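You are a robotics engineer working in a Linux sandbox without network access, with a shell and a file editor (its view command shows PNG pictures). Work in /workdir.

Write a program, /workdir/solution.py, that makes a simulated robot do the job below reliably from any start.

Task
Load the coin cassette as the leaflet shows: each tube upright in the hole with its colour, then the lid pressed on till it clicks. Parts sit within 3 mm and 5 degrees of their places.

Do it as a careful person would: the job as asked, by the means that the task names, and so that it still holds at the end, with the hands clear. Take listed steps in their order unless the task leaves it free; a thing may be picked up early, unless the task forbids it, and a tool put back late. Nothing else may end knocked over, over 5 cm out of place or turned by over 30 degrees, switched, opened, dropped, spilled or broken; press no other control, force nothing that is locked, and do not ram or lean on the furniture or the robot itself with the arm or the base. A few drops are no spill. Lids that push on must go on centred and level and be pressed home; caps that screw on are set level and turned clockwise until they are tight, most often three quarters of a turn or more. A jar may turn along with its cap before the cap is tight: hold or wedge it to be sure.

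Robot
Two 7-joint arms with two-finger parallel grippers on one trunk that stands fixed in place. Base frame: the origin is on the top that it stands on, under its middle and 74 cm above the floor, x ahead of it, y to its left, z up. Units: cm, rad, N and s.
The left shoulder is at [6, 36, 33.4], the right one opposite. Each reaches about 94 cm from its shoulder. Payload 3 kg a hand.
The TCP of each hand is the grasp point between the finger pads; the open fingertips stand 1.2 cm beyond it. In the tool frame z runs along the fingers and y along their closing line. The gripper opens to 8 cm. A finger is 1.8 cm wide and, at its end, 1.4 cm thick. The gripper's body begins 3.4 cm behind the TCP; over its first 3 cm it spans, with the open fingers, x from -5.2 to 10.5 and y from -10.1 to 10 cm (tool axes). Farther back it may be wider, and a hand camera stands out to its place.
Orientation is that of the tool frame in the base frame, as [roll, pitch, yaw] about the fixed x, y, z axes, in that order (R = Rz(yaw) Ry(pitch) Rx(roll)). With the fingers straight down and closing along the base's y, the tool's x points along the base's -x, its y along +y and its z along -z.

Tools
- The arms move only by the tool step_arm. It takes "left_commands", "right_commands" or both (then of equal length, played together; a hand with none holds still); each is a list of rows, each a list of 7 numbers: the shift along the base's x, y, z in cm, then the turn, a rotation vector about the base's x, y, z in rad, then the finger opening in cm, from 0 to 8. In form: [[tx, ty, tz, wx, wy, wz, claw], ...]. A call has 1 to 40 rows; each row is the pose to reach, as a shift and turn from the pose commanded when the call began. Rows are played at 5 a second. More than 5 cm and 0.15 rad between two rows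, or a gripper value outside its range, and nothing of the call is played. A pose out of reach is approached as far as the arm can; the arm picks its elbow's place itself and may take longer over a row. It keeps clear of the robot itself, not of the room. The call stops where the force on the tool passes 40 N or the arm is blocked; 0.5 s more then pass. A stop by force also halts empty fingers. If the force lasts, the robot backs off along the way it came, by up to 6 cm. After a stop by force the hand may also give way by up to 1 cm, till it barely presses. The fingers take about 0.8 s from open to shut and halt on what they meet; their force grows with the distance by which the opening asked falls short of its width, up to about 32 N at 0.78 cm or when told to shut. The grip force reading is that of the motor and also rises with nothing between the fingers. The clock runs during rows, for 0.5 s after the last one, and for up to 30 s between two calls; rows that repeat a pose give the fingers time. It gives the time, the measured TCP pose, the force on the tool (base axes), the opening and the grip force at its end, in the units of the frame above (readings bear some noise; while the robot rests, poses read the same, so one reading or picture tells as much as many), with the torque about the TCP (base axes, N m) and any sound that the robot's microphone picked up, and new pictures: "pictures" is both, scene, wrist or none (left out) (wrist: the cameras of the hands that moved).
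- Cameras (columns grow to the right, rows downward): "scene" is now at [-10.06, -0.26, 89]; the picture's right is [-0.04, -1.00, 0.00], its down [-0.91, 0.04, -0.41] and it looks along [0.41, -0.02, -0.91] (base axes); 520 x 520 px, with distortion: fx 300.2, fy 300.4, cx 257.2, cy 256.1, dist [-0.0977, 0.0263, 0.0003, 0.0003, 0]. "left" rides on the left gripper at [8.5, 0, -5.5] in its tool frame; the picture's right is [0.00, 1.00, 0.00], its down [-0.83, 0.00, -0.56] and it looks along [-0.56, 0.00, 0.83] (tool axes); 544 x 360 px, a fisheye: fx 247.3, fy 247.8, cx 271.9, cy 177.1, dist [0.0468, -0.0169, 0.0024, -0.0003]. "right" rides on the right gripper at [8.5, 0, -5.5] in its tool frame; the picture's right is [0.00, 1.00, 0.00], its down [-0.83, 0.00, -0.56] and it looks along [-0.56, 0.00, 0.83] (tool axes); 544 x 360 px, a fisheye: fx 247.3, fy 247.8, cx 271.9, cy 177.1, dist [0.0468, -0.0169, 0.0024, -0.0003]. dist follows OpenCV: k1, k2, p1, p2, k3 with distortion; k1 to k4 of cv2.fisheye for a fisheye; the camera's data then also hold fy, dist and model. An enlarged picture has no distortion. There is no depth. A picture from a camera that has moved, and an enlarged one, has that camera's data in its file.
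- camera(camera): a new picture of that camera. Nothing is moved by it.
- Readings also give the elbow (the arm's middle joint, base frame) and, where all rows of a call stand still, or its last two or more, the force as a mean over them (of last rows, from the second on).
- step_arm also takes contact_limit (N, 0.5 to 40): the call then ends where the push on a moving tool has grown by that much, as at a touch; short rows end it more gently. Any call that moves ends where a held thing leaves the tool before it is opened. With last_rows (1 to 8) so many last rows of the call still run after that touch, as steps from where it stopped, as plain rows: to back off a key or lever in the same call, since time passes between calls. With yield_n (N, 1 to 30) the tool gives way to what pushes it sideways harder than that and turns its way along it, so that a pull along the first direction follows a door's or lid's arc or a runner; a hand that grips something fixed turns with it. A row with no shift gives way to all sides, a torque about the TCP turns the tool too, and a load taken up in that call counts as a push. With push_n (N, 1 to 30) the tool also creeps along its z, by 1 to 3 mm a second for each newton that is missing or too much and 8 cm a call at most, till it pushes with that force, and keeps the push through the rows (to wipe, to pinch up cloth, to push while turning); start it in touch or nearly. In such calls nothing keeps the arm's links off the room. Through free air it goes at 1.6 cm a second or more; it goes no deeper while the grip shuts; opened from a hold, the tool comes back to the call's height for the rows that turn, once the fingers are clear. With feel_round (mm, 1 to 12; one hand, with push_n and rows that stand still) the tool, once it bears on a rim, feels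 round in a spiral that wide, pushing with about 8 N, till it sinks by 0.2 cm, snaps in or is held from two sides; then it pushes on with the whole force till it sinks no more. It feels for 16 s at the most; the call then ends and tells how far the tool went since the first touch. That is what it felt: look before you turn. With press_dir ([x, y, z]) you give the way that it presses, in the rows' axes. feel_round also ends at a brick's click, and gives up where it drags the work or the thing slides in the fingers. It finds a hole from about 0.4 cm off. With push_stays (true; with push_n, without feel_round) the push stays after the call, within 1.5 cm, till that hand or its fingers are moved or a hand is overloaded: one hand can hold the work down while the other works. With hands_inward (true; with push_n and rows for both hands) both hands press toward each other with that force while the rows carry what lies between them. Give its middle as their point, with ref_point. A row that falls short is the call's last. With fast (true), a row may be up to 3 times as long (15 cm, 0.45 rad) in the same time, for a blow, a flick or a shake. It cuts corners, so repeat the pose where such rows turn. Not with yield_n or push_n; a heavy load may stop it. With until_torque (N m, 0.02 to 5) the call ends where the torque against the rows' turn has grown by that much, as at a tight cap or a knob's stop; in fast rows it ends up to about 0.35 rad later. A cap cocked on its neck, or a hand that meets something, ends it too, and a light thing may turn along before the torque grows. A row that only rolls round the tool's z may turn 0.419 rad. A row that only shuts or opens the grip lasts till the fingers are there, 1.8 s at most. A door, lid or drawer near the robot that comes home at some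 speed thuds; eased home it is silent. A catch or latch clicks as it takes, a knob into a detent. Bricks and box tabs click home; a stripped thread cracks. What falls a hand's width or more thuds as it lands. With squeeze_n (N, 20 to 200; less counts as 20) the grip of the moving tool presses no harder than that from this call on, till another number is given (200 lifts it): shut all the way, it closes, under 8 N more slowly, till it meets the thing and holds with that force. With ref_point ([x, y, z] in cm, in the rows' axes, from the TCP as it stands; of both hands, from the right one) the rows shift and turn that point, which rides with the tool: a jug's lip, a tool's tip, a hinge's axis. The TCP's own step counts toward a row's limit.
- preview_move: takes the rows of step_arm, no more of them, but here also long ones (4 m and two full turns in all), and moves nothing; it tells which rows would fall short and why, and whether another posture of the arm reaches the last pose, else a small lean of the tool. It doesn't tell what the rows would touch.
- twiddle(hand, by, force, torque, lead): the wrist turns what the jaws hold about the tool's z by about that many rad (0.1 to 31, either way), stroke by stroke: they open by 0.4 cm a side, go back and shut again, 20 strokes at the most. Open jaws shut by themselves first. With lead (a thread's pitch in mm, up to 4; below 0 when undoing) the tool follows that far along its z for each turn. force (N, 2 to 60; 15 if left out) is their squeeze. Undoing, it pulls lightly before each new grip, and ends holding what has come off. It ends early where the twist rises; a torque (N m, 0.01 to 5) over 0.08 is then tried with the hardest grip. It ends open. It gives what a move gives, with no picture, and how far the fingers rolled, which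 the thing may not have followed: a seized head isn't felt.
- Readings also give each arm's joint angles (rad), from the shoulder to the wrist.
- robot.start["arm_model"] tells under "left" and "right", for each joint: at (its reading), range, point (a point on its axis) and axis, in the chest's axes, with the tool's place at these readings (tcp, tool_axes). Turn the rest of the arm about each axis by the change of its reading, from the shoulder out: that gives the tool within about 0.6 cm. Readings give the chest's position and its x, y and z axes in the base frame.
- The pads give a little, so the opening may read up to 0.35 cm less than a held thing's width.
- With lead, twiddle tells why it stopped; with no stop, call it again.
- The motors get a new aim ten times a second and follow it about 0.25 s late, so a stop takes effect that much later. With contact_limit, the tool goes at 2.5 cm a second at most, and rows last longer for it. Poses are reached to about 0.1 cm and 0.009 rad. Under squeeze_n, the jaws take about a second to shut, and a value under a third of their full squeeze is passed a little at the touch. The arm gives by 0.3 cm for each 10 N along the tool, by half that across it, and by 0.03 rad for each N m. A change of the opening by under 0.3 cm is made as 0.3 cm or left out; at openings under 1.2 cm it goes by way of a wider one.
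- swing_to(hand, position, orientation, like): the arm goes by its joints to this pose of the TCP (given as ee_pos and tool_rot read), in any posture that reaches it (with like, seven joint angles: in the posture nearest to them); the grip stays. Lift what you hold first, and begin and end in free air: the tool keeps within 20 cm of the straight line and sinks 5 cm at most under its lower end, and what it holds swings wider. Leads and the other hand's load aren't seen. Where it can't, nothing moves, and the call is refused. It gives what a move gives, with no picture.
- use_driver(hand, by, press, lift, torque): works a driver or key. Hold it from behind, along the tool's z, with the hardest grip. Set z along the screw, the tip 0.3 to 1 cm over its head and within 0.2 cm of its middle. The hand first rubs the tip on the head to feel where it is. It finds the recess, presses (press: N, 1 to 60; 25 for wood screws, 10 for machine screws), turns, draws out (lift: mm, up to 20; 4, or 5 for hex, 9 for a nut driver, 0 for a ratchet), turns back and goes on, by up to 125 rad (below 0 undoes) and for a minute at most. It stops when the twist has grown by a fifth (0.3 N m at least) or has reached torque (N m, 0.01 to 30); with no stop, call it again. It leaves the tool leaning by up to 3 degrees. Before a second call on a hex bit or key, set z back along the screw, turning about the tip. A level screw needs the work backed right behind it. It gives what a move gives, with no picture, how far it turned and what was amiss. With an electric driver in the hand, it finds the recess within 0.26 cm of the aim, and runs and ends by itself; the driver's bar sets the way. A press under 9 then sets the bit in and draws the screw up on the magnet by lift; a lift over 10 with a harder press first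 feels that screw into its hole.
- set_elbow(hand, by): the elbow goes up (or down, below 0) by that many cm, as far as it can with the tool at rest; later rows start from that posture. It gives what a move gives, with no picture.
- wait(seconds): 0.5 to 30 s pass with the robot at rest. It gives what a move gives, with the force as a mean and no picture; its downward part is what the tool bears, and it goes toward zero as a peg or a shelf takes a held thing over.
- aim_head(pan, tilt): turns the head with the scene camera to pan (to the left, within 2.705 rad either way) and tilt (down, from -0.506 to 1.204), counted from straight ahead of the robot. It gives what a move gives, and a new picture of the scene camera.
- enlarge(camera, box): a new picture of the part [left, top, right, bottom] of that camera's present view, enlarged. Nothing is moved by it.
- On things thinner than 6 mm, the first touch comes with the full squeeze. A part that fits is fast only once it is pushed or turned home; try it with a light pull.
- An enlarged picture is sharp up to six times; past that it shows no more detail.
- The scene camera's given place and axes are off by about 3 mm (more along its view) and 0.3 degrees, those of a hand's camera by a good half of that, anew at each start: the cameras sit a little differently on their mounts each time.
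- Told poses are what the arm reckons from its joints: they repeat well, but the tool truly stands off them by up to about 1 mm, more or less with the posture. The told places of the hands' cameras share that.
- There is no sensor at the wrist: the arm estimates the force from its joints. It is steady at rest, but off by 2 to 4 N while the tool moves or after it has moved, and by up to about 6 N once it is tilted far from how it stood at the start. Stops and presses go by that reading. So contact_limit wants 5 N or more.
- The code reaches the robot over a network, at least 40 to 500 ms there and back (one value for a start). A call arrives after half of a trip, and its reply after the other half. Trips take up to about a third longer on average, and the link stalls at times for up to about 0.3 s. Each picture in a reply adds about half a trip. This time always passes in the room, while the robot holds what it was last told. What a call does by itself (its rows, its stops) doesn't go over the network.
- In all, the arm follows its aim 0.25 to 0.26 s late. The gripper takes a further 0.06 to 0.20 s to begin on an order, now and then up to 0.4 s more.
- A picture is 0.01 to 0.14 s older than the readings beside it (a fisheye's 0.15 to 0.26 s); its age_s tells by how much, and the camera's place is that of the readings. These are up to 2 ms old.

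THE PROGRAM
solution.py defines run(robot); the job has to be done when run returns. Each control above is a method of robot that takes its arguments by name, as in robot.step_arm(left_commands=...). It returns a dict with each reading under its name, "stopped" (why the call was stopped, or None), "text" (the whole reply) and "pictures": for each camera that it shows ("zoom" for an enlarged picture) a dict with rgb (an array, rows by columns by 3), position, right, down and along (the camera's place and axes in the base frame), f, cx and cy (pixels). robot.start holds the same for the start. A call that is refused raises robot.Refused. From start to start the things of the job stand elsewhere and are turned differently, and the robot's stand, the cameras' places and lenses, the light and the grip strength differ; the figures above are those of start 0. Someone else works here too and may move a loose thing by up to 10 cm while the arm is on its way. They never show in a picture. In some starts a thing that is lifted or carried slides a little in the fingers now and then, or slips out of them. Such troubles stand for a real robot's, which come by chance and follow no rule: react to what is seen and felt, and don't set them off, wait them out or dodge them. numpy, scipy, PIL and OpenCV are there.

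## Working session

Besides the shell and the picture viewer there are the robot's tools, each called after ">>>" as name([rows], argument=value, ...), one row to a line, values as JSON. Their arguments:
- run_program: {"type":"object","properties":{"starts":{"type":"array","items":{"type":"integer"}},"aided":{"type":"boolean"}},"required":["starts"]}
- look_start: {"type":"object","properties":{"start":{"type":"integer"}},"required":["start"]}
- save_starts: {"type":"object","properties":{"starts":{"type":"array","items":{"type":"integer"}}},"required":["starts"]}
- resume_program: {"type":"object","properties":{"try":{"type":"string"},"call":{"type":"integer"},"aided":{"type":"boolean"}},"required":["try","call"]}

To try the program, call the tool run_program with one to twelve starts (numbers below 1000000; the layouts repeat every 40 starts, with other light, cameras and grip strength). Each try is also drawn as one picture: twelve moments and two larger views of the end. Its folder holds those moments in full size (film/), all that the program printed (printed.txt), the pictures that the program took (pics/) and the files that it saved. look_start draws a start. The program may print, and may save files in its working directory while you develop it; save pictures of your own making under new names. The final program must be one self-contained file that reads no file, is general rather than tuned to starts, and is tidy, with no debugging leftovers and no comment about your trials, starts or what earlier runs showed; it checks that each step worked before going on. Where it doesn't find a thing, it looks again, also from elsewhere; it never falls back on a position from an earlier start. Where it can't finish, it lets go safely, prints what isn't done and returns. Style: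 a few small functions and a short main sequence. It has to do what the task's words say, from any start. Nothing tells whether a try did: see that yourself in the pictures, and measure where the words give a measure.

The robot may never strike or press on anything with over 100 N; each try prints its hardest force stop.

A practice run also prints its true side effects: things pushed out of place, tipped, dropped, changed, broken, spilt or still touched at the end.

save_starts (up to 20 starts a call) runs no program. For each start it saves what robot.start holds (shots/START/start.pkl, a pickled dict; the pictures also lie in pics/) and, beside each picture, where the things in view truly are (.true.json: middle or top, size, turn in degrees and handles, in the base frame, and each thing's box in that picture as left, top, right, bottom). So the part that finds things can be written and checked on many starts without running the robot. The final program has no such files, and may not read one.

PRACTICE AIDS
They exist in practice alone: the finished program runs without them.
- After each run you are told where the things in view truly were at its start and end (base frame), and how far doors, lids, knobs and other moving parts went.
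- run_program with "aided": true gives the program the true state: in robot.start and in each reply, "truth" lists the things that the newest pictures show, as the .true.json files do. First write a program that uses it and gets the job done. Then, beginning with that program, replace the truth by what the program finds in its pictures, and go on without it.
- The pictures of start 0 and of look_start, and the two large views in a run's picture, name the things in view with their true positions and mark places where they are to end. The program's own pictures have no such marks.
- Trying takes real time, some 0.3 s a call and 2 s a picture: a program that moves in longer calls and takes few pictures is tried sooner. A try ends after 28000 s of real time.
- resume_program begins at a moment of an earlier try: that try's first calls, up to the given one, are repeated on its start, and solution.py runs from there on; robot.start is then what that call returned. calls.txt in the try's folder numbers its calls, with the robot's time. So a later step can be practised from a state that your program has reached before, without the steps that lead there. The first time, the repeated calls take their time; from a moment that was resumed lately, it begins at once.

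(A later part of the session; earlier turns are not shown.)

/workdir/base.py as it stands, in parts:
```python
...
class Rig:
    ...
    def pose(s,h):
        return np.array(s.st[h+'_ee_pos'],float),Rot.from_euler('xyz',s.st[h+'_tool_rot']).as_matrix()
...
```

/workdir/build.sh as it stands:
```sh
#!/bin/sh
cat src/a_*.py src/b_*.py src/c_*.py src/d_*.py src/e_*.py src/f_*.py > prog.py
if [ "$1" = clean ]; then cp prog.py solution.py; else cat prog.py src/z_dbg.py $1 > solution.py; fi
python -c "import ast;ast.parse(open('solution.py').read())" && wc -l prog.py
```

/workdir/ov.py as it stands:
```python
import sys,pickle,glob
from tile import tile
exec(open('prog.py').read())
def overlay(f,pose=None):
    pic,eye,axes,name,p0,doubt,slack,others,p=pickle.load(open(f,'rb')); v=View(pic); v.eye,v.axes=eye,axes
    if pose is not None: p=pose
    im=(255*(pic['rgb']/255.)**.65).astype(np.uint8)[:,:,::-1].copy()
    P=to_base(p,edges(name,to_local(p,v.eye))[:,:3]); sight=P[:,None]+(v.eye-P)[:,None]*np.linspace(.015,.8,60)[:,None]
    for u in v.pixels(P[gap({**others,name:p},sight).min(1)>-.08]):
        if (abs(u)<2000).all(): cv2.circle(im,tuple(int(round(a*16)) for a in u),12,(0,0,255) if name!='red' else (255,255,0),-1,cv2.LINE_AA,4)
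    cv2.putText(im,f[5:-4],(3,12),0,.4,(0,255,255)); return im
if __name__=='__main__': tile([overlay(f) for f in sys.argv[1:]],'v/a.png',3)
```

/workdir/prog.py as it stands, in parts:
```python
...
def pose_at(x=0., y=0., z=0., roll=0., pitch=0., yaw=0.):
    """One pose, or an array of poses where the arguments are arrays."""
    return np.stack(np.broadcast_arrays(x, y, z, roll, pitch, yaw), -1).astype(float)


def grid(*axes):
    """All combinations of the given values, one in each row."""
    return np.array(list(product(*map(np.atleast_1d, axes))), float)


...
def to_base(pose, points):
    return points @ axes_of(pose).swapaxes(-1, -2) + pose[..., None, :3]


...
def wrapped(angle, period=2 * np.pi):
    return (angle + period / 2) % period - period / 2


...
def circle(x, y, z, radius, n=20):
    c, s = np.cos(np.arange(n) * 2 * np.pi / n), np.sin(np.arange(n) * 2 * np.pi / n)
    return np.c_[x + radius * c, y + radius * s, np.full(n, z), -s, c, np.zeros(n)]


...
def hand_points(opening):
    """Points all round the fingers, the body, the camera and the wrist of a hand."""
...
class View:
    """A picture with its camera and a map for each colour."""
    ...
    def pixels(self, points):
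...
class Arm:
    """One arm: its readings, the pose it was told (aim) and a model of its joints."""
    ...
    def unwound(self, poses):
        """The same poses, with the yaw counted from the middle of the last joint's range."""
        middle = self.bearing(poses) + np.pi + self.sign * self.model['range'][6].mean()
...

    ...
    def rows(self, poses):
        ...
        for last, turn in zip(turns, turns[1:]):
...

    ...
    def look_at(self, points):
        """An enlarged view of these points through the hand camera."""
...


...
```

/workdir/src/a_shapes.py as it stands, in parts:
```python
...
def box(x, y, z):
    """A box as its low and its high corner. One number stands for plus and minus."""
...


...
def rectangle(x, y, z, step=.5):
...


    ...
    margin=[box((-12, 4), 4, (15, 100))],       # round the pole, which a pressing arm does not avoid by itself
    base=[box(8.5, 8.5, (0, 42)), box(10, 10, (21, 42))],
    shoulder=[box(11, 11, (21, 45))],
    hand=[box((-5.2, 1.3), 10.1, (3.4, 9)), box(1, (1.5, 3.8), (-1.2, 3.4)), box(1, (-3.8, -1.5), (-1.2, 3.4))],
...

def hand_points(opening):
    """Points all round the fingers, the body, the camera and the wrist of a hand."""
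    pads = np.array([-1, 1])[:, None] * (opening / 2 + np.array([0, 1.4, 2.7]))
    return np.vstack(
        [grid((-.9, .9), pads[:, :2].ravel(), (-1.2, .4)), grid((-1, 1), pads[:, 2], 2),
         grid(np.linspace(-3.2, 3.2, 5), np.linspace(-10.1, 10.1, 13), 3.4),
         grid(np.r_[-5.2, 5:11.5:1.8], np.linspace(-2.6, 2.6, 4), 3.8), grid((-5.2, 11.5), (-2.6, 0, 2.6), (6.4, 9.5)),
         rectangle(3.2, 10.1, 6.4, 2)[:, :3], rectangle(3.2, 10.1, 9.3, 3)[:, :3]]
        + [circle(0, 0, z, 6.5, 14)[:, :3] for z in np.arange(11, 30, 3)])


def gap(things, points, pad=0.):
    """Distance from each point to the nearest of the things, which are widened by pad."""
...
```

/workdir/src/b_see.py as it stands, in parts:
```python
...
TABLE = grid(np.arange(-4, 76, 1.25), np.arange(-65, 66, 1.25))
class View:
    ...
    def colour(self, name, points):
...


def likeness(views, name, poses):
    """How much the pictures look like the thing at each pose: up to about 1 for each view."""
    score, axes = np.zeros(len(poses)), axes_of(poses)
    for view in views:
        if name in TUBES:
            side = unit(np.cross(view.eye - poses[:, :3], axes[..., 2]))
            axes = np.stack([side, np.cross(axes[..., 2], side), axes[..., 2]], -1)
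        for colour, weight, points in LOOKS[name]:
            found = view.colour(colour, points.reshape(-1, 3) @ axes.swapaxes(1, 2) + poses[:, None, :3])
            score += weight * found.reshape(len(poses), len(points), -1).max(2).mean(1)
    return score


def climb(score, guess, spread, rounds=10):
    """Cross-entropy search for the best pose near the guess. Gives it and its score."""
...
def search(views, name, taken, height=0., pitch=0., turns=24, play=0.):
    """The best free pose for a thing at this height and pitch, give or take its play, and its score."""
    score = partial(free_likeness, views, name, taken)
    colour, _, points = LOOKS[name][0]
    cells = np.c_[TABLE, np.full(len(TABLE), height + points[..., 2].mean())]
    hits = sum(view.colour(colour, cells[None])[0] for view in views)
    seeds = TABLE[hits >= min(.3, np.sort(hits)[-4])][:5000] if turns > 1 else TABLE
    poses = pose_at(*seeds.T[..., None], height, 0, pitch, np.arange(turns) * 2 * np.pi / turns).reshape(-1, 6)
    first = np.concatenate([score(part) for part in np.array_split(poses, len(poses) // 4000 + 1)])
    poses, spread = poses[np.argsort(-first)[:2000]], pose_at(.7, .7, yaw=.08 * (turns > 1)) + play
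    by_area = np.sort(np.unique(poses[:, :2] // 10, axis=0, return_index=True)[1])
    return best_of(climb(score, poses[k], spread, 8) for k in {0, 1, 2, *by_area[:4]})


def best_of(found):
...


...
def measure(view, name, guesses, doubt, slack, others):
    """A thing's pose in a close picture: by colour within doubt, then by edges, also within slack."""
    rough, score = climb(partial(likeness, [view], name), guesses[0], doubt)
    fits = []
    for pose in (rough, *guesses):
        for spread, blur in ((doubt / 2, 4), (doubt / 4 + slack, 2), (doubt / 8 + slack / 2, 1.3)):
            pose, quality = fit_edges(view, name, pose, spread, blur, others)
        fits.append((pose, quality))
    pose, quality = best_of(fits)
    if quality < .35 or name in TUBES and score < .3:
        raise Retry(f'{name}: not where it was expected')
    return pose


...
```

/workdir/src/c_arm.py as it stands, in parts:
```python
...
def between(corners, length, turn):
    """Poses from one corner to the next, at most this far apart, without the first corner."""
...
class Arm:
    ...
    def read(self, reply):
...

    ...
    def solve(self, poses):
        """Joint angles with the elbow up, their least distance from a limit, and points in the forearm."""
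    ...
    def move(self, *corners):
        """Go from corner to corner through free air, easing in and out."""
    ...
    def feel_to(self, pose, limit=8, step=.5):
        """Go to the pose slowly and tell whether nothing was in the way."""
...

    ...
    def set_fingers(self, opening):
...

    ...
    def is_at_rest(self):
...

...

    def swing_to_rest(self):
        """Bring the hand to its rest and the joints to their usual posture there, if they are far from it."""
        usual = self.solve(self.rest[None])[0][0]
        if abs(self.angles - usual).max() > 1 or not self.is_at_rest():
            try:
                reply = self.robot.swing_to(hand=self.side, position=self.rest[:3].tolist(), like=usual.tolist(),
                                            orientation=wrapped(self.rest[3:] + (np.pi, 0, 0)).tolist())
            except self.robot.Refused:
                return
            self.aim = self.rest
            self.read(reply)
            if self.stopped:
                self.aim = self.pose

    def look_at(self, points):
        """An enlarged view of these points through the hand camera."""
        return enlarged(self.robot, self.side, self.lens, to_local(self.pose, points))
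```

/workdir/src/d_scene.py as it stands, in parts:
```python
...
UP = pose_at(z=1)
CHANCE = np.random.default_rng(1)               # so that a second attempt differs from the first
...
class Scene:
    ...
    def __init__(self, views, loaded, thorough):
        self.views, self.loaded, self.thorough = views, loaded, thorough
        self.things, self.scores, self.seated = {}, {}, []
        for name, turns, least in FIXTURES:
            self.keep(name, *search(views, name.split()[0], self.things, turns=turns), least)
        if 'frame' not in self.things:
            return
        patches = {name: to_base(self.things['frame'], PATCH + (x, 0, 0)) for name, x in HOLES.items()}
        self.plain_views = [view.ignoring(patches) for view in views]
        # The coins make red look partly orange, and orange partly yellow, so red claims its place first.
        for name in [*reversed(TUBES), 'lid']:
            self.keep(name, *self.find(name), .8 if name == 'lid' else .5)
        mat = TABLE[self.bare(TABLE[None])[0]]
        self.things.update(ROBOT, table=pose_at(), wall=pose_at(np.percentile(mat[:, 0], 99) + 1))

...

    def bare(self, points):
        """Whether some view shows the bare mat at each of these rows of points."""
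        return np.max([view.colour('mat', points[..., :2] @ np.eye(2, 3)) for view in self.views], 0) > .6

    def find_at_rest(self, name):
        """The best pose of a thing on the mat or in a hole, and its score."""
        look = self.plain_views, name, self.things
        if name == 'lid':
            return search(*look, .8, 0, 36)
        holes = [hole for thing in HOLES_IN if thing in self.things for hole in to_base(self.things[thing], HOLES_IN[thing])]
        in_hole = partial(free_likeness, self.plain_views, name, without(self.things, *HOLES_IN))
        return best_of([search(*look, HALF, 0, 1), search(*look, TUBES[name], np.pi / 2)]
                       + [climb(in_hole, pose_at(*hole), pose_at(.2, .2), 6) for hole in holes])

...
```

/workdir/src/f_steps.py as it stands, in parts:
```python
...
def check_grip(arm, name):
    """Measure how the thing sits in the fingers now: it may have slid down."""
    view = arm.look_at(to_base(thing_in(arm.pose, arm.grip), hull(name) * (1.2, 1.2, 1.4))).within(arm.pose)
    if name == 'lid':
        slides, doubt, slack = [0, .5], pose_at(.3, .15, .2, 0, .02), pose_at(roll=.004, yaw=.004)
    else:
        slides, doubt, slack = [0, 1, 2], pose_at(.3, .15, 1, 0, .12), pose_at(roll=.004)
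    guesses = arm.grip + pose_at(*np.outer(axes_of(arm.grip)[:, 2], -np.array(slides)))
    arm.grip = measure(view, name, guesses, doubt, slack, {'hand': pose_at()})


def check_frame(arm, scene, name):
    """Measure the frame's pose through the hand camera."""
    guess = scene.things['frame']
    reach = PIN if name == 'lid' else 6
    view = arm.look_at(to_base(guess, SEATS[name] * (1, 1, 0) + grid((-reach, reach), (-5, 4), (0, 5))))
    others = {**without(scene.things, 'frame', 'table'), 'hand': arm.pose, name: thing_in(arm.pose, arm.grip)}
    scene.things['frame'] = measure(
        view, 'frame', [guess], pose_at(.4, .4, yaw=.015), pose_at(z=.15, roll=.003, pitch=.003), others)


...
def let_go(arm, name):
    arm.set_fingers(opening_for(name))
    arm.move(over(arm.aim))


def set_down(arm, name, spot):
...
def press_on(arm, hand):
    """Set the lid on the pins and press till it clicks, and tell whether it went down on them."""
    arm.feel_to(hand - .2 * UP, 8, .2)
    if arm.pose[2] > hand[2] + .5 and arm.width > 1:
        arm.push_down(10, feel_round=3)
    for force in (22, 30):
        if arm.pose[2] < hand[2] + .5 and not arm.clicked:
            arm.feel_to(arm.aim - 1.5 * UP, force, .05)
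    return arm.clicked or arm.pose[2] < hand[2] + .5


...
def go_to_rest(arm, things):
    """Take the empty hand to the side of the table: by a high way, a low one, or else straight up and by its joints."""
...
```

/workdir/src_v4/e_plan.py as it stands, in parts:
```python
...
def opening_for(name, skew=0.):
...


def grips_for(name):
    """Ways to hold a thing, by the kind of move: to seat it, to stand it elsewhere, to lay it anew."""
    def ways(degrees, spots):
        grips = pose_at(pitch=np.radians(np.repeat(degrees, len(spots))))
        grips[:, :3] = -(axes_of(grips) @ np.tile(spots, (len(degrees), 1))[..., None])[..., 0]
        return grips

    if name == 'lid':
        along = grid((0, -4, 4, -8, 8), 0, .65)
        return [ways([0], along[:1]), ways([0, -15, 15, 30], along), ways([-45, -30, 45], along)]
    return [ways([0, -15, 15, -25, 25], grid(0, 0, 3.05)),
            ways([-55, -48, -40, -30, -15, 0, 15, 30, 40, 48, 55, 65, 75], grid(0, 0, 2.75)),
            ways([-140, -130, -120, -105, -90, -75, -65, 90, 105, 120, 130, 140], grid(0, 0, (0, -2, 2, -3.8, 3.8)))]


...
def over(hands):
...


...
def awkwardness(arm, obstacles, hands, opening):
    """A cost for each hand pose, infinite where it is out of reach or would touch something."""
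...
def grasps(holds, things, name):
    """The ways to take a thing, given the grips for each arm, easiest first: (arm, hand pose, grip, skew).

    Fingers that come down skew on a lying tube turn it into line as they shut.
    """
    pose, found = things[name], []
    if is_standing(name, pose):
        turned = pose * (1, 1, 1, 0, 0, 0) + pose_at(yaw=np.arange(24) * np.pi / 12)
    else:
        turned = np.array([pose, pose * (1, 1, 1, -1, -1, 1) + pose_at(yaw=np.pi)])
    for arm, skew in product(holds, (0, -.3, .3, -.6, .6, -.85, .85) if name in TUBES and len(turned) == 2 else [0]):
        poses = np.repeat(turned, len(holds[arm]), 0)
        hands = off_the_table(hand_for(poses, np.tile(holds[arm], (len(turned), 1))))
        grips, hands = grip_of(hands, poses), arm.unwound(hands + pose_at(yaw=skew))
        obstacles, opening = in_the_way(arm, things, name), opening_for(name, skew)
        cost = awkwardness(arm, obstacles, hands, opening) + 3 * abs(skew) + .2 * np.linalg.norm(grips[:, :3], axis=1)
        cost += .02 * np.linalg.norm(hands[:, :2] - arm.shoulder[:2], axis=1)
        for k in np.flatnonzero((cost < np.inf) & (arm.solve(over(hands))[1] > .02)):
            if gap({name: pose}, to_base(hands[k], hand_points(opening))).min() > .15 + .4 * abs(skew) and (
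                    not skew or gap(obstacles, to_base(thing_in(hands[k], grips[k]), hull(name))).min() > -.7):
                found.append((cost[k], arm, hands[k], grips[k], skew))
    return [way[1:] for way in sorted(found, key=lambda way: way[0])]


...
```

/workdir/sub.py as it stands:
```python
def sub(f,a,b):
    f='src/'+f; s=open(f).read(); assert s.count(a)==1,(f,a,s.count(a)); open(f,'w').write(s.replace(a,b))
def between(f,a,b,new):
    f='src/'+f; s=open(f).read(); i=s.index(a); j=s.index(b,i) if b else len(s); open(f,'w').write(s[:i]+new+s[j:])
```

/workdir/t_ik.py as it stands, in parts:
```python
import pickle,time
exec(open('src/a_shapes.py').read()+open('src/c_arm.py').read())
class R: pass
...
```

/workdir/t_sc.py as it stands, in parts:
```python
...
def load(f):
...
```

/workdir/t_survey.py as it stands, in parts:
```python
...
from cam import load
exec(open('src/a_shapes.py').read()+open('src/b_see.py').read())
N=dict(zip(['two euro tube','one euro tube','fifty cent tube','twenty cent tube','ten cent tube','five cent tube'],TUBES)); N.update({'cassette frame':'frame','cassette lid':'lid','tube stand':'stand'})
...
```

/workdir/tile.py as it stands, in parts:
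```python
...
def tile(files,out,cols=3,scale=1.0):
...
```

View /workdir/v/a.png

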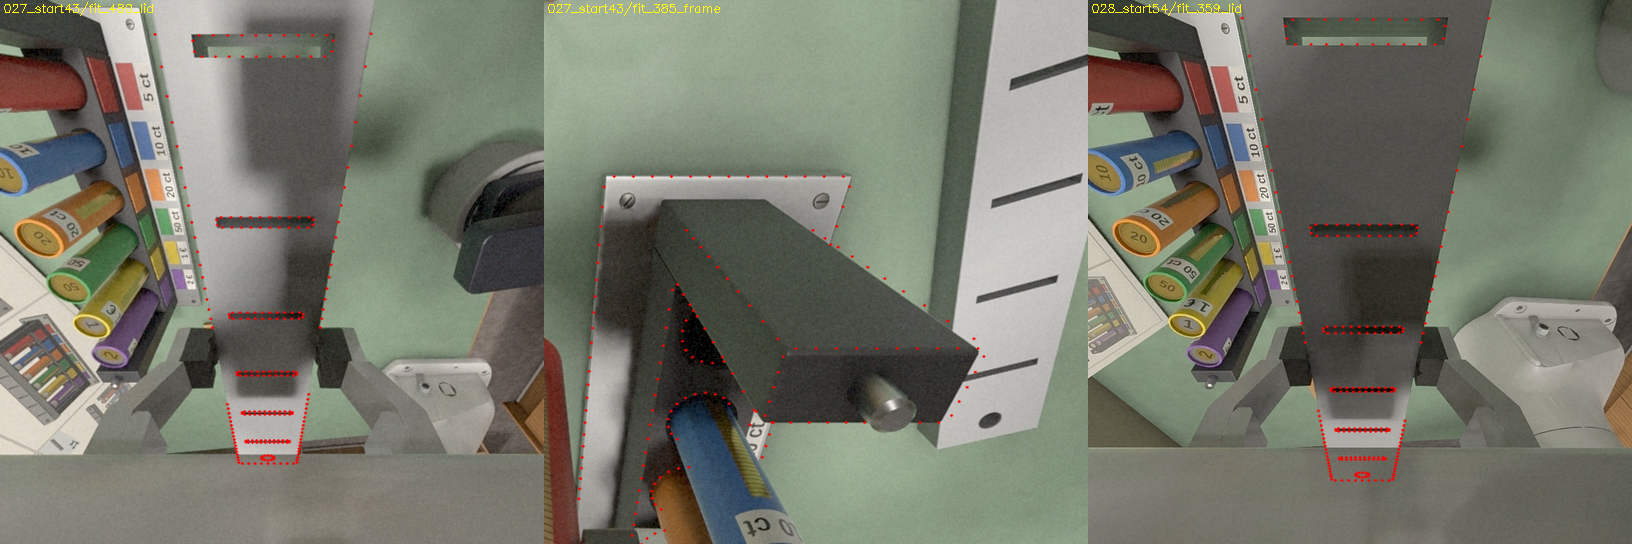

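```bash
cd /workdir && cat > e.py <<'E'
from sub import *
sub('b_see.py',"""    hits = sum(view.colour(colour, cells[None])[0] for view in views)
    seeds = TABLE[hits >= min(.3, np.sort(hits)[-4])][:5000] if turns > 1 else TABLE
""","""    hits = sum(view.colour(colour, cells[None])[0] for view in views)
    if name == 'frame':                         # the tubes may hide its own colour
        hits = 1. - bare(views, TABLE[None])[0]
    seeds = TABLE[hits >= min(.3, np.sort(hits)[-4])][:5000] if turns > 1 else TABLE
""")
sub('b_see.py',"""np.unique(poses[:, :2] // 10, axis=0, return_index=True)[1])
    return best_of(climb(score, poses[k], spread, 8) for k in {0, 1, 2, *by_area[:4]})""",
"""np.unique(poses[:, [0, 1, 5]] // (10, 10, np.pi), axis=0, return_index=True)[1])
    return best_of(climb(score, poses[k], spread, 8) for k in {0, 1, 2, *by_area[:6]})""")
sub('b_see.py',"""def likeness(views, name, poses):""",'''def bare(views, points):
    """Whether some view shows the bare mat under each of these rows of points."""
    return np.max([view.colour('mat', points[..., :2] @ np.eye(2, 3)) for view in views], 0) > .6


def likeness(views, name, poses):''')
between('d_scene.py','    def bare(self','    def find_at_rest','')
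sub('d_scene.py',"""        self.things, self.scores, self.seated = {}, {}, []
""","""        self.things, self.scores, self.seated, self.bare = {}, {}, [], partial(bare, views)
""")
sub('b_see.py',"if quality < .35 or name","if quality < (.45 if name == 'frame' else .35) or name")
sub('f_steps.py',"slides, doubt, slack = [0, .5], pose_at","slides, doubt, slack = [0, .3, .6, .9, 1.2], pose_at")
sub('f_steps.py',"""    scene.things['frame'] = measure(
        view, 'frame', [guess], pose_at""","""    guesses = guess + pose_at((0, .4, -.4, 0, 0), (0, 0, 0, .4, -.4))
    scene.things['frame'] = measure(
        view, 'frame', guesses, pose_at""")
sub('f_steps.py',"""    arm.set_fingers(opening_for(name))
    arm.move(over(arm.aim))
""","""    arm.set_fingers(opening_for(name))
    with suppress(Retry):
        arm.move(over(arm.aim))
""")
sub('f_steps.py',"arm.feel_to(arm.aim - 1.5 * UP, force, .05)","arm.feel_to(arm.aim - 2.2 * UP, force, .07)")
sub('e_plan.py',"""ways([-55, -48, -40, -30, -15, 0, 15, 30, 40, 48, 55, 65, 75], grid(0, 0, 2.75)),""",
"""ways([-55, -48, -40, -30, -15, 0, 15, 30, 40, 48, 55, 65, 75], [(0, 0, 2.75), (-.5, 0, 3.5), (.5, 0, 3.5)]),""")
sub('e_plan.py',"pose_at(yaw=np.arange(24) * np.pi / 12)\n    else","pose_at(yaw=(np.arange(36) + CHANCE.random()) * np.pi / 18)\n    else")
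sub('e_plan.py',"""        cost = awkwardness(arm, obstacles, hands, opening) + 3 * abs(skew) + .2 * np.linalg.norm(grips[:, :3], axis=1)
""","""        off_middle = np.linalg.norm(grips[:, :3], axis=1)
        cost = awkwardness(arm, obstacles, hands, opening) + 3 * abs(skew) + .2 * off_middle + 2.5 * (off_middle > 3.3)
""")
between('c_arm.py','    def swing_to_rest','    def look_at','''    def swing_to(self, pose):
        """Go to the pose by the joints, into their usual posture, if the robot can."""
        with suppress(self.robot.Refused):
            reply = self.robot.swing_to(hand=self.side, position=pose[:3].tolist(), like=self.solve(pose[None])[0][0].tolist(),
                                        orientation=wrapped(pose[3:] + (np.pi, 0, 0)).tolist())
            self.aim = pose
            self.read(reply)
            if self.stopped:
                self.aim = self.pose

    def swing_to_rest(self):
        """Bring hand and joints to their rest if they are far from it, by way of a place well off the wall."""
        if abs(self.angles - self.solve(self.rest[None])[0][0]).max() > 1 or not self.is_at_rest():
            self.swing_to(self.rest + pose_at(-17, 8 * self.sign, yaw=.5 * self.sign))
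            self.swing_to(self.rest)

''')
E
python e.py && ./build.sh && cat t_hand.py src/x_post.py
```

```text
1194 prog.py
import pickle,sys,time
exec(open('prog.py').read())
np.set_printoptions(precision=3,suppress=True,linewidth=200)
for f,g in (('runs/011_start2/fit_024_purple_1.3.pkl',pose_at(z=-3.05)),('runs/011_start6/fit_033_purple_1.3.pkl',pose_at(1.375,0,-2.382,0,-.524))):
    pic,name,p0,spread,blur,others,p=pickle.load(open(f,'rb')); v=View(pic).within(others['hand'])
    print(f,v.eye)
    for dz,dp in ((0,0),(1,0),(2,0),(3,0),(-1,0),(0,.15),(0,-.15),(1.5,.2),(1.5,-.2),(0,.4),(0,-.4)):
        pitch=g[4]+dp; d=np.linalg.norm(g[:3])-dz
        guess=pose_at(-d*np.sin(pitch),0,-d*np.cos(pitch),0,pitch)
        doubt=pose_at(.3,.15,1,0,.12)
        a,s=climb(lambda poses: likeness([v],name,poses),guess,doubt)
        b,q1=fit_edges(v,name,a,doubt/2,4,{'hand':pose_at()})
        c,q=fit_edges(v,name,b,doubt/8+pose_at(roll=.004),1.3,{'hand':pose_at()})
        print(dz,dp,a[[0,2,4]],round(s,2),b[[0,2,4]],round(q1,2),c[:5],round(q,2),'foot',to_base(c,np.array([[0,0,-HALF]]))[0])


def run(robot):
    arms = [Arm(robot, side) for side in ('left', 'right')]
    for arm in arms:
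        go_to_rest(arm, {})
    for pan in (1.7, -1.7):
        robot.aim_head(pan=pan, tilt=.6)
    arm, idle = arms
    for park in ((30, -66), (6, -82), (-12, -80)):
        idle.move(idle.unwound(pose_at(*park, 42, 0, .15, -np.pi / 2 + idle.bearing(np.array(park)) - idle.bearing(idle.rest))))
        _log('park', park, idle.angles)
        for b in (0, 30, 60, 90):
            s = f'b{b}: '
            for dy in (0, 90, 180):
                lo, hi = 10, 34
                while hi - lo > 1.6:
                    r = (lo + hi) / 2
                    p = arm.unwound(pose_at(6 + r * np.cos(np.radians(b)), -36 + r * np.sin(np.radians(b)), 9.5, 0, 0, np.radians(b + dy)))
                    mid = p.copy(); mid[:3] = (40, -10, 20)
                    t = robot.preview_move(**arm.rows(between([arm.aim, mid, p + 6 * UP, p], 100, .8)))['text']
                    if 'every row' in t: hi = r
                    else: lo = r; why = t[t.index('(row'):][7:40]
                s += f'dy{dy}: r{hi:.0f} ({why}) '
            _log(s)
```

```bash
cd /workdir && cat > src/x_hand.py <<'E'


def run(robot):
    arms = [Arm(robot, side) for side in ('left', 'right')]
    for arm in arms:
        go_to_rest(arm, {})
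    arm, eye = arms
    eye.move(eye.unwound(pose_at(40, -50, 45, 0, .15, np.pi)), eye.unwound(pose_at(40, -45, 45, 0, .9, np.pi / 2 + 1e-3)) - pose_at(yaw=0)) if False else None
    eye.move(eye.unwound(pose_at(38, -42, 48, 0, .9, -np.pi / 2)))
    out = []
    for yaw in (np.pi / 2, np.pi, 1.5 * np.pi):
        arm.move(arm.unwound(pose_at(38, 5, 32, 0, 0, yaw)))
        v = eye.look_at(to_base(arm.pose, hand_points(8)))
        out.append((v.picture, arm.pose))
    _pk.dump(out, open('hand.pkl', 'wb'))
    arm.move(arm.unwound(pose_at(38, 5, 32, 0, 0, np.pi)))
    r = robot.step_arm(**arm.rows(between([arm.aim, arm.aim + pose_at(-30, -3)], 2, 1)))
    print({k: v for k, v in r.items() if k in ('text', 'stopped')}, list(r))
E
./build.sh src/x_hand.py; export OMP_NUM_THREADS=1; (timeout 2000 python t_cmp.py runs/029_start69/views_{442,456,953}.pkl runs/026_start7/views_{507,1088}.pkl runs/02[789]*/views_01[2-9].pkl > /tmp/c1.txt 2>&1 &)
```

```text
1194 prog.py
```

>>> run_program(starts=[2], aided=true)

```text
start 2: the program ran to its end; ended at 45 s after 17 calls; force stops 0; side effects: none; picture: runs/030_start2/film.png
truly, at the start (base frame, cm): cassette frame middle [37.3, 2.4, 6.4], turned -83.0 degrees; two euro tube middle [51.7, -30.9, 5.3], turned -78.0 degrees; one euro tube middle [22.9, 8.7, 5.3], turned -49.0 degrees; fifty cent tube middle [43.3, -17.0, 5.3], turned -174.0 degrees; twenty cent tube middle [39.7, 24.2, 6.0], turned -46.0 degrees; ten cent tube middle [35.4, -19.8, 6.0], turned -109.0 degrees; five cent tube middle [38.4, 28.9, 6.0], turned -57.0 degrees; cassette lid middle [17.5, -11.9, 0.8], turned -95.0 degrees; leaflet middle [59.4, -0.2, 13.3], turned -87.0 degrees; tube stand middle [38.4, 28.9, 1.4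], turned -74.0 degrees; tube stand middle [34.6, -24.5, 1.4], turned -100.0 degrees
truly, at the end (base frame, cm): cassette frame middle [37.3, 2.4, 6.4], turned -83.0 degrees; two euro tube middle [51.7, -30.9, 5.3], turned -78.0 degrees; one euro tube middle [22.9, 8.7, 5.3], turned -49.0 degrees; fifty cent tube middle [43.3, -17.0, 5.3], turned -174.0 degrees; twenty cent tube middle [39.7, 24.2, 6.0], turned -46.0 degrees; ten cent tube middle [35.4, -19.8, 6.0], turned -109.0 degrees; five cent tube middle [38.4, 28.9, 6.0], turned -57.0 degrees; cassette lid middle [17.5, -11.9, 0.8], turned -95.0 degrees
{'stopped': None, 'text': "t: 45.4\nleft_ee_pos: [7.98, 2.02, 32.04]\nleft_tool_rot: [-3.14, 0.003, -3.141]\nleft_force: [0.1, -1.4, 0.5]\nleft_torque: [0.22, -0.02, -0.02]\nleft_width: 8.0\nleft_grip_force: 0.0\nleft_joint angles: [0.586, -0.955, 0.815, 2.665, 0.66, 1.307, 0.939]\nleft_elbow: [-16.1, 43.5, 56.28]\nright_ee_pos: [37.99, -42.01, 48.06]\nright_tool_rot: [3.138, 0.899, -1.576]\nright_force: [-2.6, 0.4, -2.9]\nright_torque: [0.67, -0.07, -0.38]\nright_width: 8.0\nright_grip_force: 0.0\nright_joint angles: [-0.279, -0.536, -0.291, 2.309, 0.632, 1.803, -2.061]\nright_elbow: [-3.59, -35.69, 64.59]\nleft joints allow a turn about the tool's z of: [5.934, -0.175]\nchest position: [0.0, 0.01, 33.38]\nchest axes: [[1.0, 0.0, 0.0], [0.0, 1.0, 0.0], [0.0, 0.0, 1.0]]\nhead pan, tilt: [-0.099, 1.068]"} ['stopped', 'text', 't', 'left_ee_pos', 'left_tool_rot', 'left_force', 'left_torque', 'left_width', 'left_grip_force', 'left_joint angles', 'left_elbow', 'right_ee_pos', 'right_tool_rot', 'right_force', 'right_torque', 'right_width', 'right_grip_force', 'right_joint angles', 'right_elbow', "left joints allow a turn about the tool's z of", 'chest position',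 'chest axes', 'head pan, tilt', 'truth', 'pictures']
```

```bash
cd /workdir && ./build.sh && export OMP_NUM_THREADS=1; cat > tmp.py <<'E'
from ov import *
ims=[]
for pic,pose in pickle.load(open('runs/030_start2/hand.pkl','rb')):
    v=View(pic); im=(255*(pic['rgb']/255.)**.65).astype(np.uint8)[:,:,::-1].copy()
    for u in v.pixels(to_base(pose,hand_points(8))): cv2.circle(im,tuple(int(round(a*16)) for a in u),16,(0,0,255),-1,cv2.LINE_AA,4)
    ims.append(im)
tile(ims,'v/a.png',3)
E
python tmp.py; cat /tmp/c1.txt | cut -c1-200
```

```text
1194 prog.py
029_start69/views_442.pkl 4 16s  frame: [65.6  2.6  0. ]->[ 34.  -14.8   0. ] 3.5 purple: [30.5 -6.2  5.2]->[31.7 -5.6  6.4] inf yellow: [32.6 -9.3  5.2]->[32.8 -9.2  6.4] inf green: [ 33.9 -13.6   5.
029_start69/views_456.pkl 8 40s  green: [ 34.1 -16.2   6.5]->[ 33.9 -12.9   6.5] inf
```

View /workdir/v/a.png

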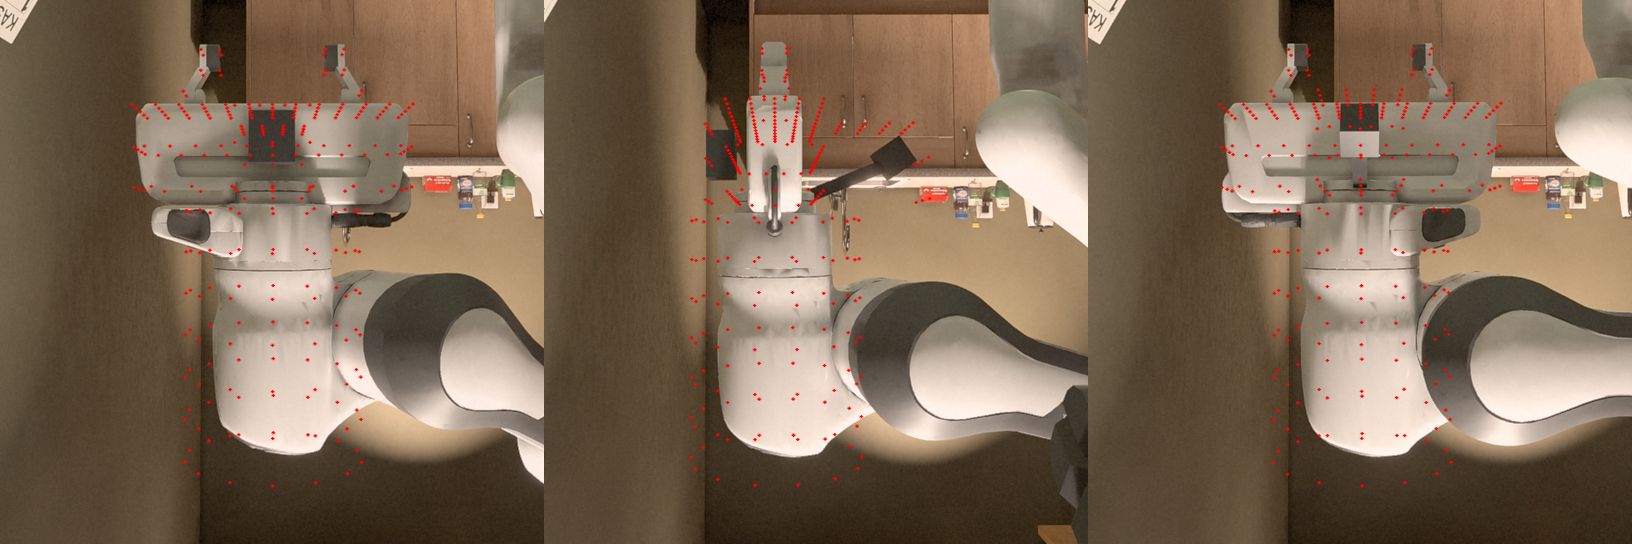

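```bash
cd /workdir && cat > e.py <<'E'
from sub import *
between('a_shapes.py','def hand_points','def gap','''def hand_points(opening):
    """Points all round the fingers, the body, the camera and the wrist of a hand."""
    pads = np.array([-1, 1])[:, None] * (opening / 2 + np.array([0, 1.4, 2.7]))
    return np.vstack(
        [grid((-.9, .9), pads[:, :2].ravel(), (-1.2, .4)), grid((-1, 1), pads[:, 2], 2),
         grid(np.linspace(-2.3, 2.3, 4), np.linspace(-10.1, 10.1, 13), 3.4),
         grid(np.r_[-5.2, -3.7, 3.7:11:1.8], np.linspace(-2.2, 2.2, 4), 3.8), grid((-5.2, 10.9), (-2.2, 0, 2.2), (6, 8.5))]
        + [rectangle(2.5, 10.2, z, 2)[:, :3] for z in (6, 8.5, 11.3, 14)]
        + [circle(0, 0, z, 5, 14)[:, :3] for z in np.arange(10.5, 29, 3)])


''')
sub('a_shapes.py',"box(10, 10, (21, 42))","box(11.5, 11.5, (21, 42))")
sub('a_shapes.py',"box(11, 11, (21, 45))","box(12.5, 12.5, (21, 45))")
E
python e.py && ./build.sh && export OMP_NUM_THREADS=1; python t_sc.py runs/028_start59/scene_096.pkl green; cat t_mc.py; cat /tmp/c1.txt | cut -c1-200
```

```text
1194 prog.py
1 right [ 14.67 -26.83   8.  ] [ 48. 417.] 0
1 right [ 14.67 -26.83   8.  ] [-55. 227.] 0
1 right [ 14.67 -26.83   8.  ] [-55. 237.] 0
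1 right [ 14.67 -26.83   8.  ] [ 55. 367.] 0
1 right [ 14.94 -26.41   8.75] [ 55. 417.] 0
1 right [ 14.4  -27.25   8.75] [ 55. 417.] 0
1 right [ 14.87 -26.37   8.75] [ 48. 427.] 0
1 left [ 14.67 -26.83   8.  ] [48. 67.] 0
1 left [ 14.67 -26.83   8.  ] [48. 57.] 0
1 right [ 14.87 -26.37   8.75] [ 55. 427.] 0
1 right [ 14.56 -27.32   8.75] [ 55. 437.] 0
1 right [ 14.48 -27.29   8.75] [ 55. 427.] 0
1 right [ 15.17 -26.77   8.75] [ 55. 367.] 0
1 right [ 14.94 -26.41   8.75] [ 48. 417.] 0
1 right [ 15.17 -26.86   8.75] [ 55. 357.] 0
1 left [ 14.67 -26.83   8.  ] [40.  7.] 0
1 left [ 14.67 -26.83   8.  ] [48. 77.] 0
1 left [ 14.67 -26.83   8.  ] [-55. 227.] 0
1 left [ 14.67 -26.83   8.  ] [55.  7.] 0
1 left [ 14.67 -26.83   8.  ] [48.  7.] 0
from t_plan import *
def sample(seed):
    rng=np.random.default_rng(seed); st=int(rng.choice(sorted(C))); arms,sc=setup(st); names=list(SEATS); k=rng.integers(7); n=names[k]
    if any(x not in sc.things for x in names): return sample(seed+100000)
    for m in names[:k]: sc.things[m]=seat_of(m,sc.things['frame']); sc.seated.append(m)
    look=to_base(sc.things['frame'],(SEATS[n]-(0,8,0))[None])[0]
    for _ in range(1000):
        u=min(1,rng.random()*1.3); p=sc.things[n][:2]*(1-u)+look[:2]*u+rng.normal(size=2)*(3 if n=='lid' else 7)
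        yaw=rng.random()*6.28 if n!='lid' else sc.things[n][5]+u*wrapped(sc.things['frame'][5]-sc.things[n][5],np.pi)+rng.normal()*.2
        pose=laid_flat(n,pose_at(*p,0,0,np.pi/2,yaw)); o=to_base(pose,hull(n))
        if gap(without(sc.things,n,'table'),o).min()>-.05 and p[0]>0: sc.things[n]=pose; return st,arms,sc,n
if __name__=='__main__':
    for seed in (range(int(sys.argv[1]),int(sys.argv[2])) if len(sys.argv)==3 and int(sys.argv[2])-int(sys.argv[1])>5 else map(int,sys.argv[1:])):
        st,arms,sc,n=sample(seed); T=time.time(); loc=to_local(sc.things['frame'],sc.things[n][None,:3])[0]; a=np.degrees(wrapped(sc.things[n][5]-sc.things['frame'][5],np.pi))
        print(seed,st,f'({loc[0]:.0f},{loc[1]:.0f},{a:.0f}d)',solve_one(arms,sc,n),f'{time.time()-T:.0f}s',flush=True)
029_start69/views_442.pkl 4 16s  frame: [65.6  2.6  0. ]->[ 34.  -14.8   0. ] 3.5 purple: [30.5 -6.2  5.2]->[31.7 -5.6  6.4] inf yellow: [32.6 -9.3  5.2]->[32.8 -9.2  6.4] inf green: [ 33.9 -13.6   5.
029_start69/views_456.pkl 8 40s  green: [ 34.1 -16.2   6.5]->[ 33.9 -12.9   6.5] inf
029_start69/views_953.pkl 4 16s 
```

>>> run_program(starts=[59,80,109,93,97,103])

```text
start 59: the program ran to its end; ended at 1349 s after 750 calls; force stops 1, the hardest at 40 N; side effects: none; picture: runs/031_start59/film.png
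truly, at the start (base frame, cm): cassette frame middle [25.6, -7.5, 6.4], turned -89.0 degrees; two euro tube middle [36.6, -12.4, 5.3], turned -97.0 degrees; one euro tube middle [13.9, 11.6, 5.3], turned -38.0 degrees; fifty cent tube middle [14.6, -26.9, 5.3], turned -68.0 degrees; twenty cent tube middle [34.0, 13.9, 6.0], turned -67.0 degrees; ten cent tube middle [32.6, -28.4, 6.0], turned -96.0 degrees; five cent tube middle [34.4, 18.7, 6.0], turned -78.0 degrees; cassette lid middle [15.8, -8.1, 0.8], turned -88.0 degrees; leaflet middle [50.4, -0.8, 13.3], turned -90.0 degrees; tube stand middle [34.4, 18.7, 1.4], turned -95.0 degrees
truly, at the end (base frame, cm): cassette frame middle [25.6, -7.5, 6.4], turned -89.0 degrees; two euro tube middle [25.8, 2.0, 6.5], turned 168.0 degrees; one euro tube middle [25.8, -1.8, 6.5], turned -126.0 degrees; fifty cent tube middle [26.0, -5.6, 6.5], turned -166.0 degrees; twenty cent tube middle [26.0, -9.4, 6.5], turned -60.0 degrees; ten cent tube middle [26.1, -13.2, 6.5], turned 43.0 degrees; five cent tube middle [26.2, -17.0, 6.5], turned 30.0 degrees; cassette lid middle [26.0, -7.5, 12.7], turned -88.0 degrees
stopped in row 22 (right hand): the held thing left the tool; the commanded pose is now the measured one
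stopped in row 7 (right hand): the held thing left the tool; the commanded pose is now the measured one
stopped in row 5 (right hand): the held thing left the tool; the commanded pose is now the measured one
stopped in row 14 (right hand): the held thing left the tool; the commanded pose is now the measured one
stopped in row 10 (left hand): the held thing left the tool; the commanded pose is now the measured one
done

start 80: the program ran to its end; ended at 591 s after 382 calls; force stops 0; side effects: none; picture: runs/031_start80/film.png
truly, at the start (base frame, cm): cassette frame middle [40.1, -1.0, 6.4], turned -79.0 degrees; two euro tube middle [46.9, -29.9, 5.3], turned 19.0 degrees; one euro tube middle [22.0, 12.2, 5.3], turned 63.0 degrees; fifty cent tube middle [12.0, -25.4, 5.3], turned 38.0 degrees; twenty cent tube middle [42.7, 23.2, 6.0], turned -66.0 degrees; ten cent tube middle [24.5, -24.4, 6.0], turned -101.0 degrees; five cent tube middle [43.0, 28.0, 6.0], turned -77.0 degrees; cassette lid middle [18.9, -6.2, 0.8], turned -123.0 degrees; tube stand middle [43.0, 28.0, 1.4], turned -94.0 degrees; masking tape middle [65.8, -48.0, 1.3], turned -90.0 degrees; leaflet middle [58.9, -3.5, 13.3], turned -91.0 degrees
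truly, at the end (base frame, cm): cassette frame middle [40.1, -0.9, 6.4], turned -79.0 degrees; two euro tube middle [38.7, 8.4, 6.5], turned 49.0 degrees; one euro tube middle [39.4, 4.7, 6.5], turned 61.0 degrees; fifty cent tube middle [40.2, 0.9, 6.5], turned -109.0 degrees; twenty cent tube middle [40.9, -2.7, 6.5], turned -56.0 degrees; ten cent tube middle [41.6, -6.5, 6.5], turned -29.0 degrees; five cent tube middle [42.3, -10.1, 6.5], turned -36.0 degrees; cassette lid middle [40.5, -0.9, 12.7], turned -79.0 degrees
done

start 109: the program ran to its end; ended at 756 s after 399 calls; force stops 0; side effects: none; picture: runs/031_start109/film.png
truly, at the start (base frame, cm): cassette frame middle [33.8, -15.0, 6.4], turned -74.0 degrees; two euro tube middle [12.3, -22.2, 5.3], turned 179.0 degrees; one euro tube middle [22.3, 2.8, 5.3], turned 145.0 degrees; fifty cent tube middle [38.7, -39.9, 5.3], turned -15.0 degrees; twenty cent tube middle [37.4, 5.3, 6.0], turned -58.0 degrees; five cent tube middle [37.1, 10.0, 6.0], turned -69.0 degrees; cassette lid middle [19.7, -15.4, 0.8], turned -90.0 degrees; leaflet middle [56.3, -12.2, 13.3], turned -84.0 degrees; tube stand middle [37.1, 10.0, 1.4], turned -86.0 degrees; masking tape middle [60.8, -63.0, 1.3], turned -90.0 degrees
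truly, at the end (base frame, cm): cassette frame middle [33.8, -15.0, 6.4], turned -74.0 degrees; two euro tube middle [31.6, -5.8, 6.5], turned 9.0 degrees; one euro tube middle [32.7, -9.4, 6.5], turned -85.0 degrees; fifty cent tube middle [33.7, -13.1, 6.5], turned -54.0 degrees; twenty cent tube middle [34.7, -16.7, 6.5], turned -58.0 degrees; ten cent tube middle [35.8, -20.3, 6.5], turned 16.0 degrees; five cent tube middle [36.8, -24.0, 6.5], turned -91.0 degrees; cassette lid middle [34.2, -14.9, 12.7], turned 106.0 degrees
done

start 93: the program ran to its end; ended at 1100 s after 663 calls; force stops 0; side effects: none; picture: runs/031_start93/film.png
truly, at the start (base frame, cm): cassette frame middle [41.2, -1.4, 6.4], turned -95.0 degrees; two euro tube middle [43.8, -30.1, 1.4], turned 118.0 degrees; one euro tube middle [19.4, 21.8, 5.3], turned 164.0 degrees; fifty cent tube middle [10.2, -24.0, 5.3], turned -122.0 degrees; twenty cent tube middle [39.1, 24.7, 6.0], turned -76.0 degrees; ten cent tube middle [31.0, -26.2, 6.0], turned -72.0 degrees; five cent tube middle [40.3, 29.4, 6.0], turned -87.0 degrees; cassette lid middle [20.5, -9.9, 0.8], turned -9.0 degrees; leaflet middle [60.3, -6.6, 13.3], turned -94.0 degrees; tube stand middle [40.3, 29.4, 1.4], turned -104.0 degrees
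truly, at the end (base frame, cm): cassette frame middle [41.2, -1.4, 6.4], turned -95.0 degrees; two euro tube middle [42.3, 8.0, 6.5], turned -66.0 degrees; one euro tube middle [42.0, 4.3, 6.5], turned 100.0 degrees; fifty cent tube middle [41.8, 0.5, 6.5], turned 128.0 degrees; twenty cent tube middle [41.4, -3.3, 6.5], turned -65.0 degrees; ten cent tube middle [41.1, -7.1, 6.5], turned 47.0 degrees; five cent tube middle [40.8, -10.9, 6.5], turned 56.0 degrees; cassette lid middle [41.6, -1.4, 12.7], turned 85.0 degrees
stopped in row 4 (right hand): the held thing left the tool; the commanded pose is now the measured one
the right hand fell short
stopped in row 5 (left hand): the held thing left the tool; the commanded pose is now the measured one
stopped in row 9 (right hand): the held thing left the tool; the commanded pose is now the measured one
done

start 97: the program ran to its end; ended at 706 s after 431 calls; force stops 0; side effects: none; picture: runs/031_start97/film.png
truly, at the start (base frame, cm): cassette frame middle [45.5, 2.6, 6.4], turned 85.0 degrees; two euro tube middle [48.1, -36.3, 5.3], turned 30.0 degrees; one euro tube middle [22.7, 28.8, 5.3], turned -107.0 degrees; fifty cent tube middle [16.7, -28.7, 5.3], turned -52.0 degrees; twenty cent tube middle [26.0, 3.5, 6.0], turned -41.0 degrees; ten cent tube middle [35.3, -29.8, 6.0], turned -90.0 degrees; five cent tube middle [24.3, 8.0, 6.0], turned -52.0 degrees; cassette lid middle [23.6, -9.2, 0.8], turned 1.0 degrees; leaflet middle [62.2, -10.0, 13.3], turned -90.0 degrees
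truly, at the end (base frame, cm): cassette frame middle [45.5, 2.6, 6.4], turned 85.0 degrees; two euro tube middle [44.3, -6.8, 6.5], turned 64.0 degrees; one euro tube middle [44.6, -3.0, 6.5], turned 135.0 degrees; fifty cent tube middle [45.0, 0.8, 6.5], turned -72.0 degrees; twenty cent tube middle [45.2, 4.5, 6.5], turned -72.0 degrees; ten cent tube middle [45.6, 8.4, 6.5], turned 150.0 degrees; five cent tube middle [45.9, 12.2, 6.5], turned -16.0 degrees; cassette lid middle [45.1, 2.7, 12.7], turned 85.0 degrees
lid: something is in the way of the fingers
done

start 103: the program ran to its end; ended at 676 s after 389 calls; force stops 0; side effects: none; picture: runs/031_start103/film.png
truly, at the start (base frame, cm): cassette frame middle [38.7, -12.1, 6.4], turned -70.0 degrees; two euro tube middle [24.5, -35.6, 5.3], turned 23.0 degrees; one euro tube middle [41.4, 26.9, 5.3], turned 163.0 degrees; fifty cent tube middle [18.8, -39.0, 5.3], turned -85.0 degrees; twenty cent tube middle [25.7, 9.1, 6.0], turned -68.0 degrees; ten cent tube middle [33.7, -34.1, 6.0], turned -79.0 degrees; five cent tube middle [26.2, 13.9, 6.0], turned -79.0 degrees; cassette lid middle [17.3, -10.4, 0.8], turned 82.0 degrees; leaflet middle [60.1, -14.8, 13.3], turned -87.0 degrees; tube stand middle [35.4, -38.6, 1.4], turned -70.0 degrees; tube stand middle [26.2, 13.9, 1.4], turned -96.0 degrees
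truly, at the end (base frame, cm): cassette frame middle [38.7, -12.1, 6.4], turned -70.0 degrees; two euro tube middle [35.8, -3.0, 6.5], turned 8.0 degrees; one euro tube middle [37.1, -6.6, 6.5], turned 142.0 degrees; fifty cent tube middle [38.4, -10.2, 6.5], turned 86.0 degrees; twenty cent tube middle [39.7, -13.8, 6.5], turned -73.0 degrees; ten cent tube middle [41.0, -17.3, 6.5], turned -71.0 degrees; five cent tube middle [42.3, -20.9, 6.5], turned 115.0 degrees; cassette lid middle [39.1, -12.0, 12.7], turned 110.0 degrees
done
```

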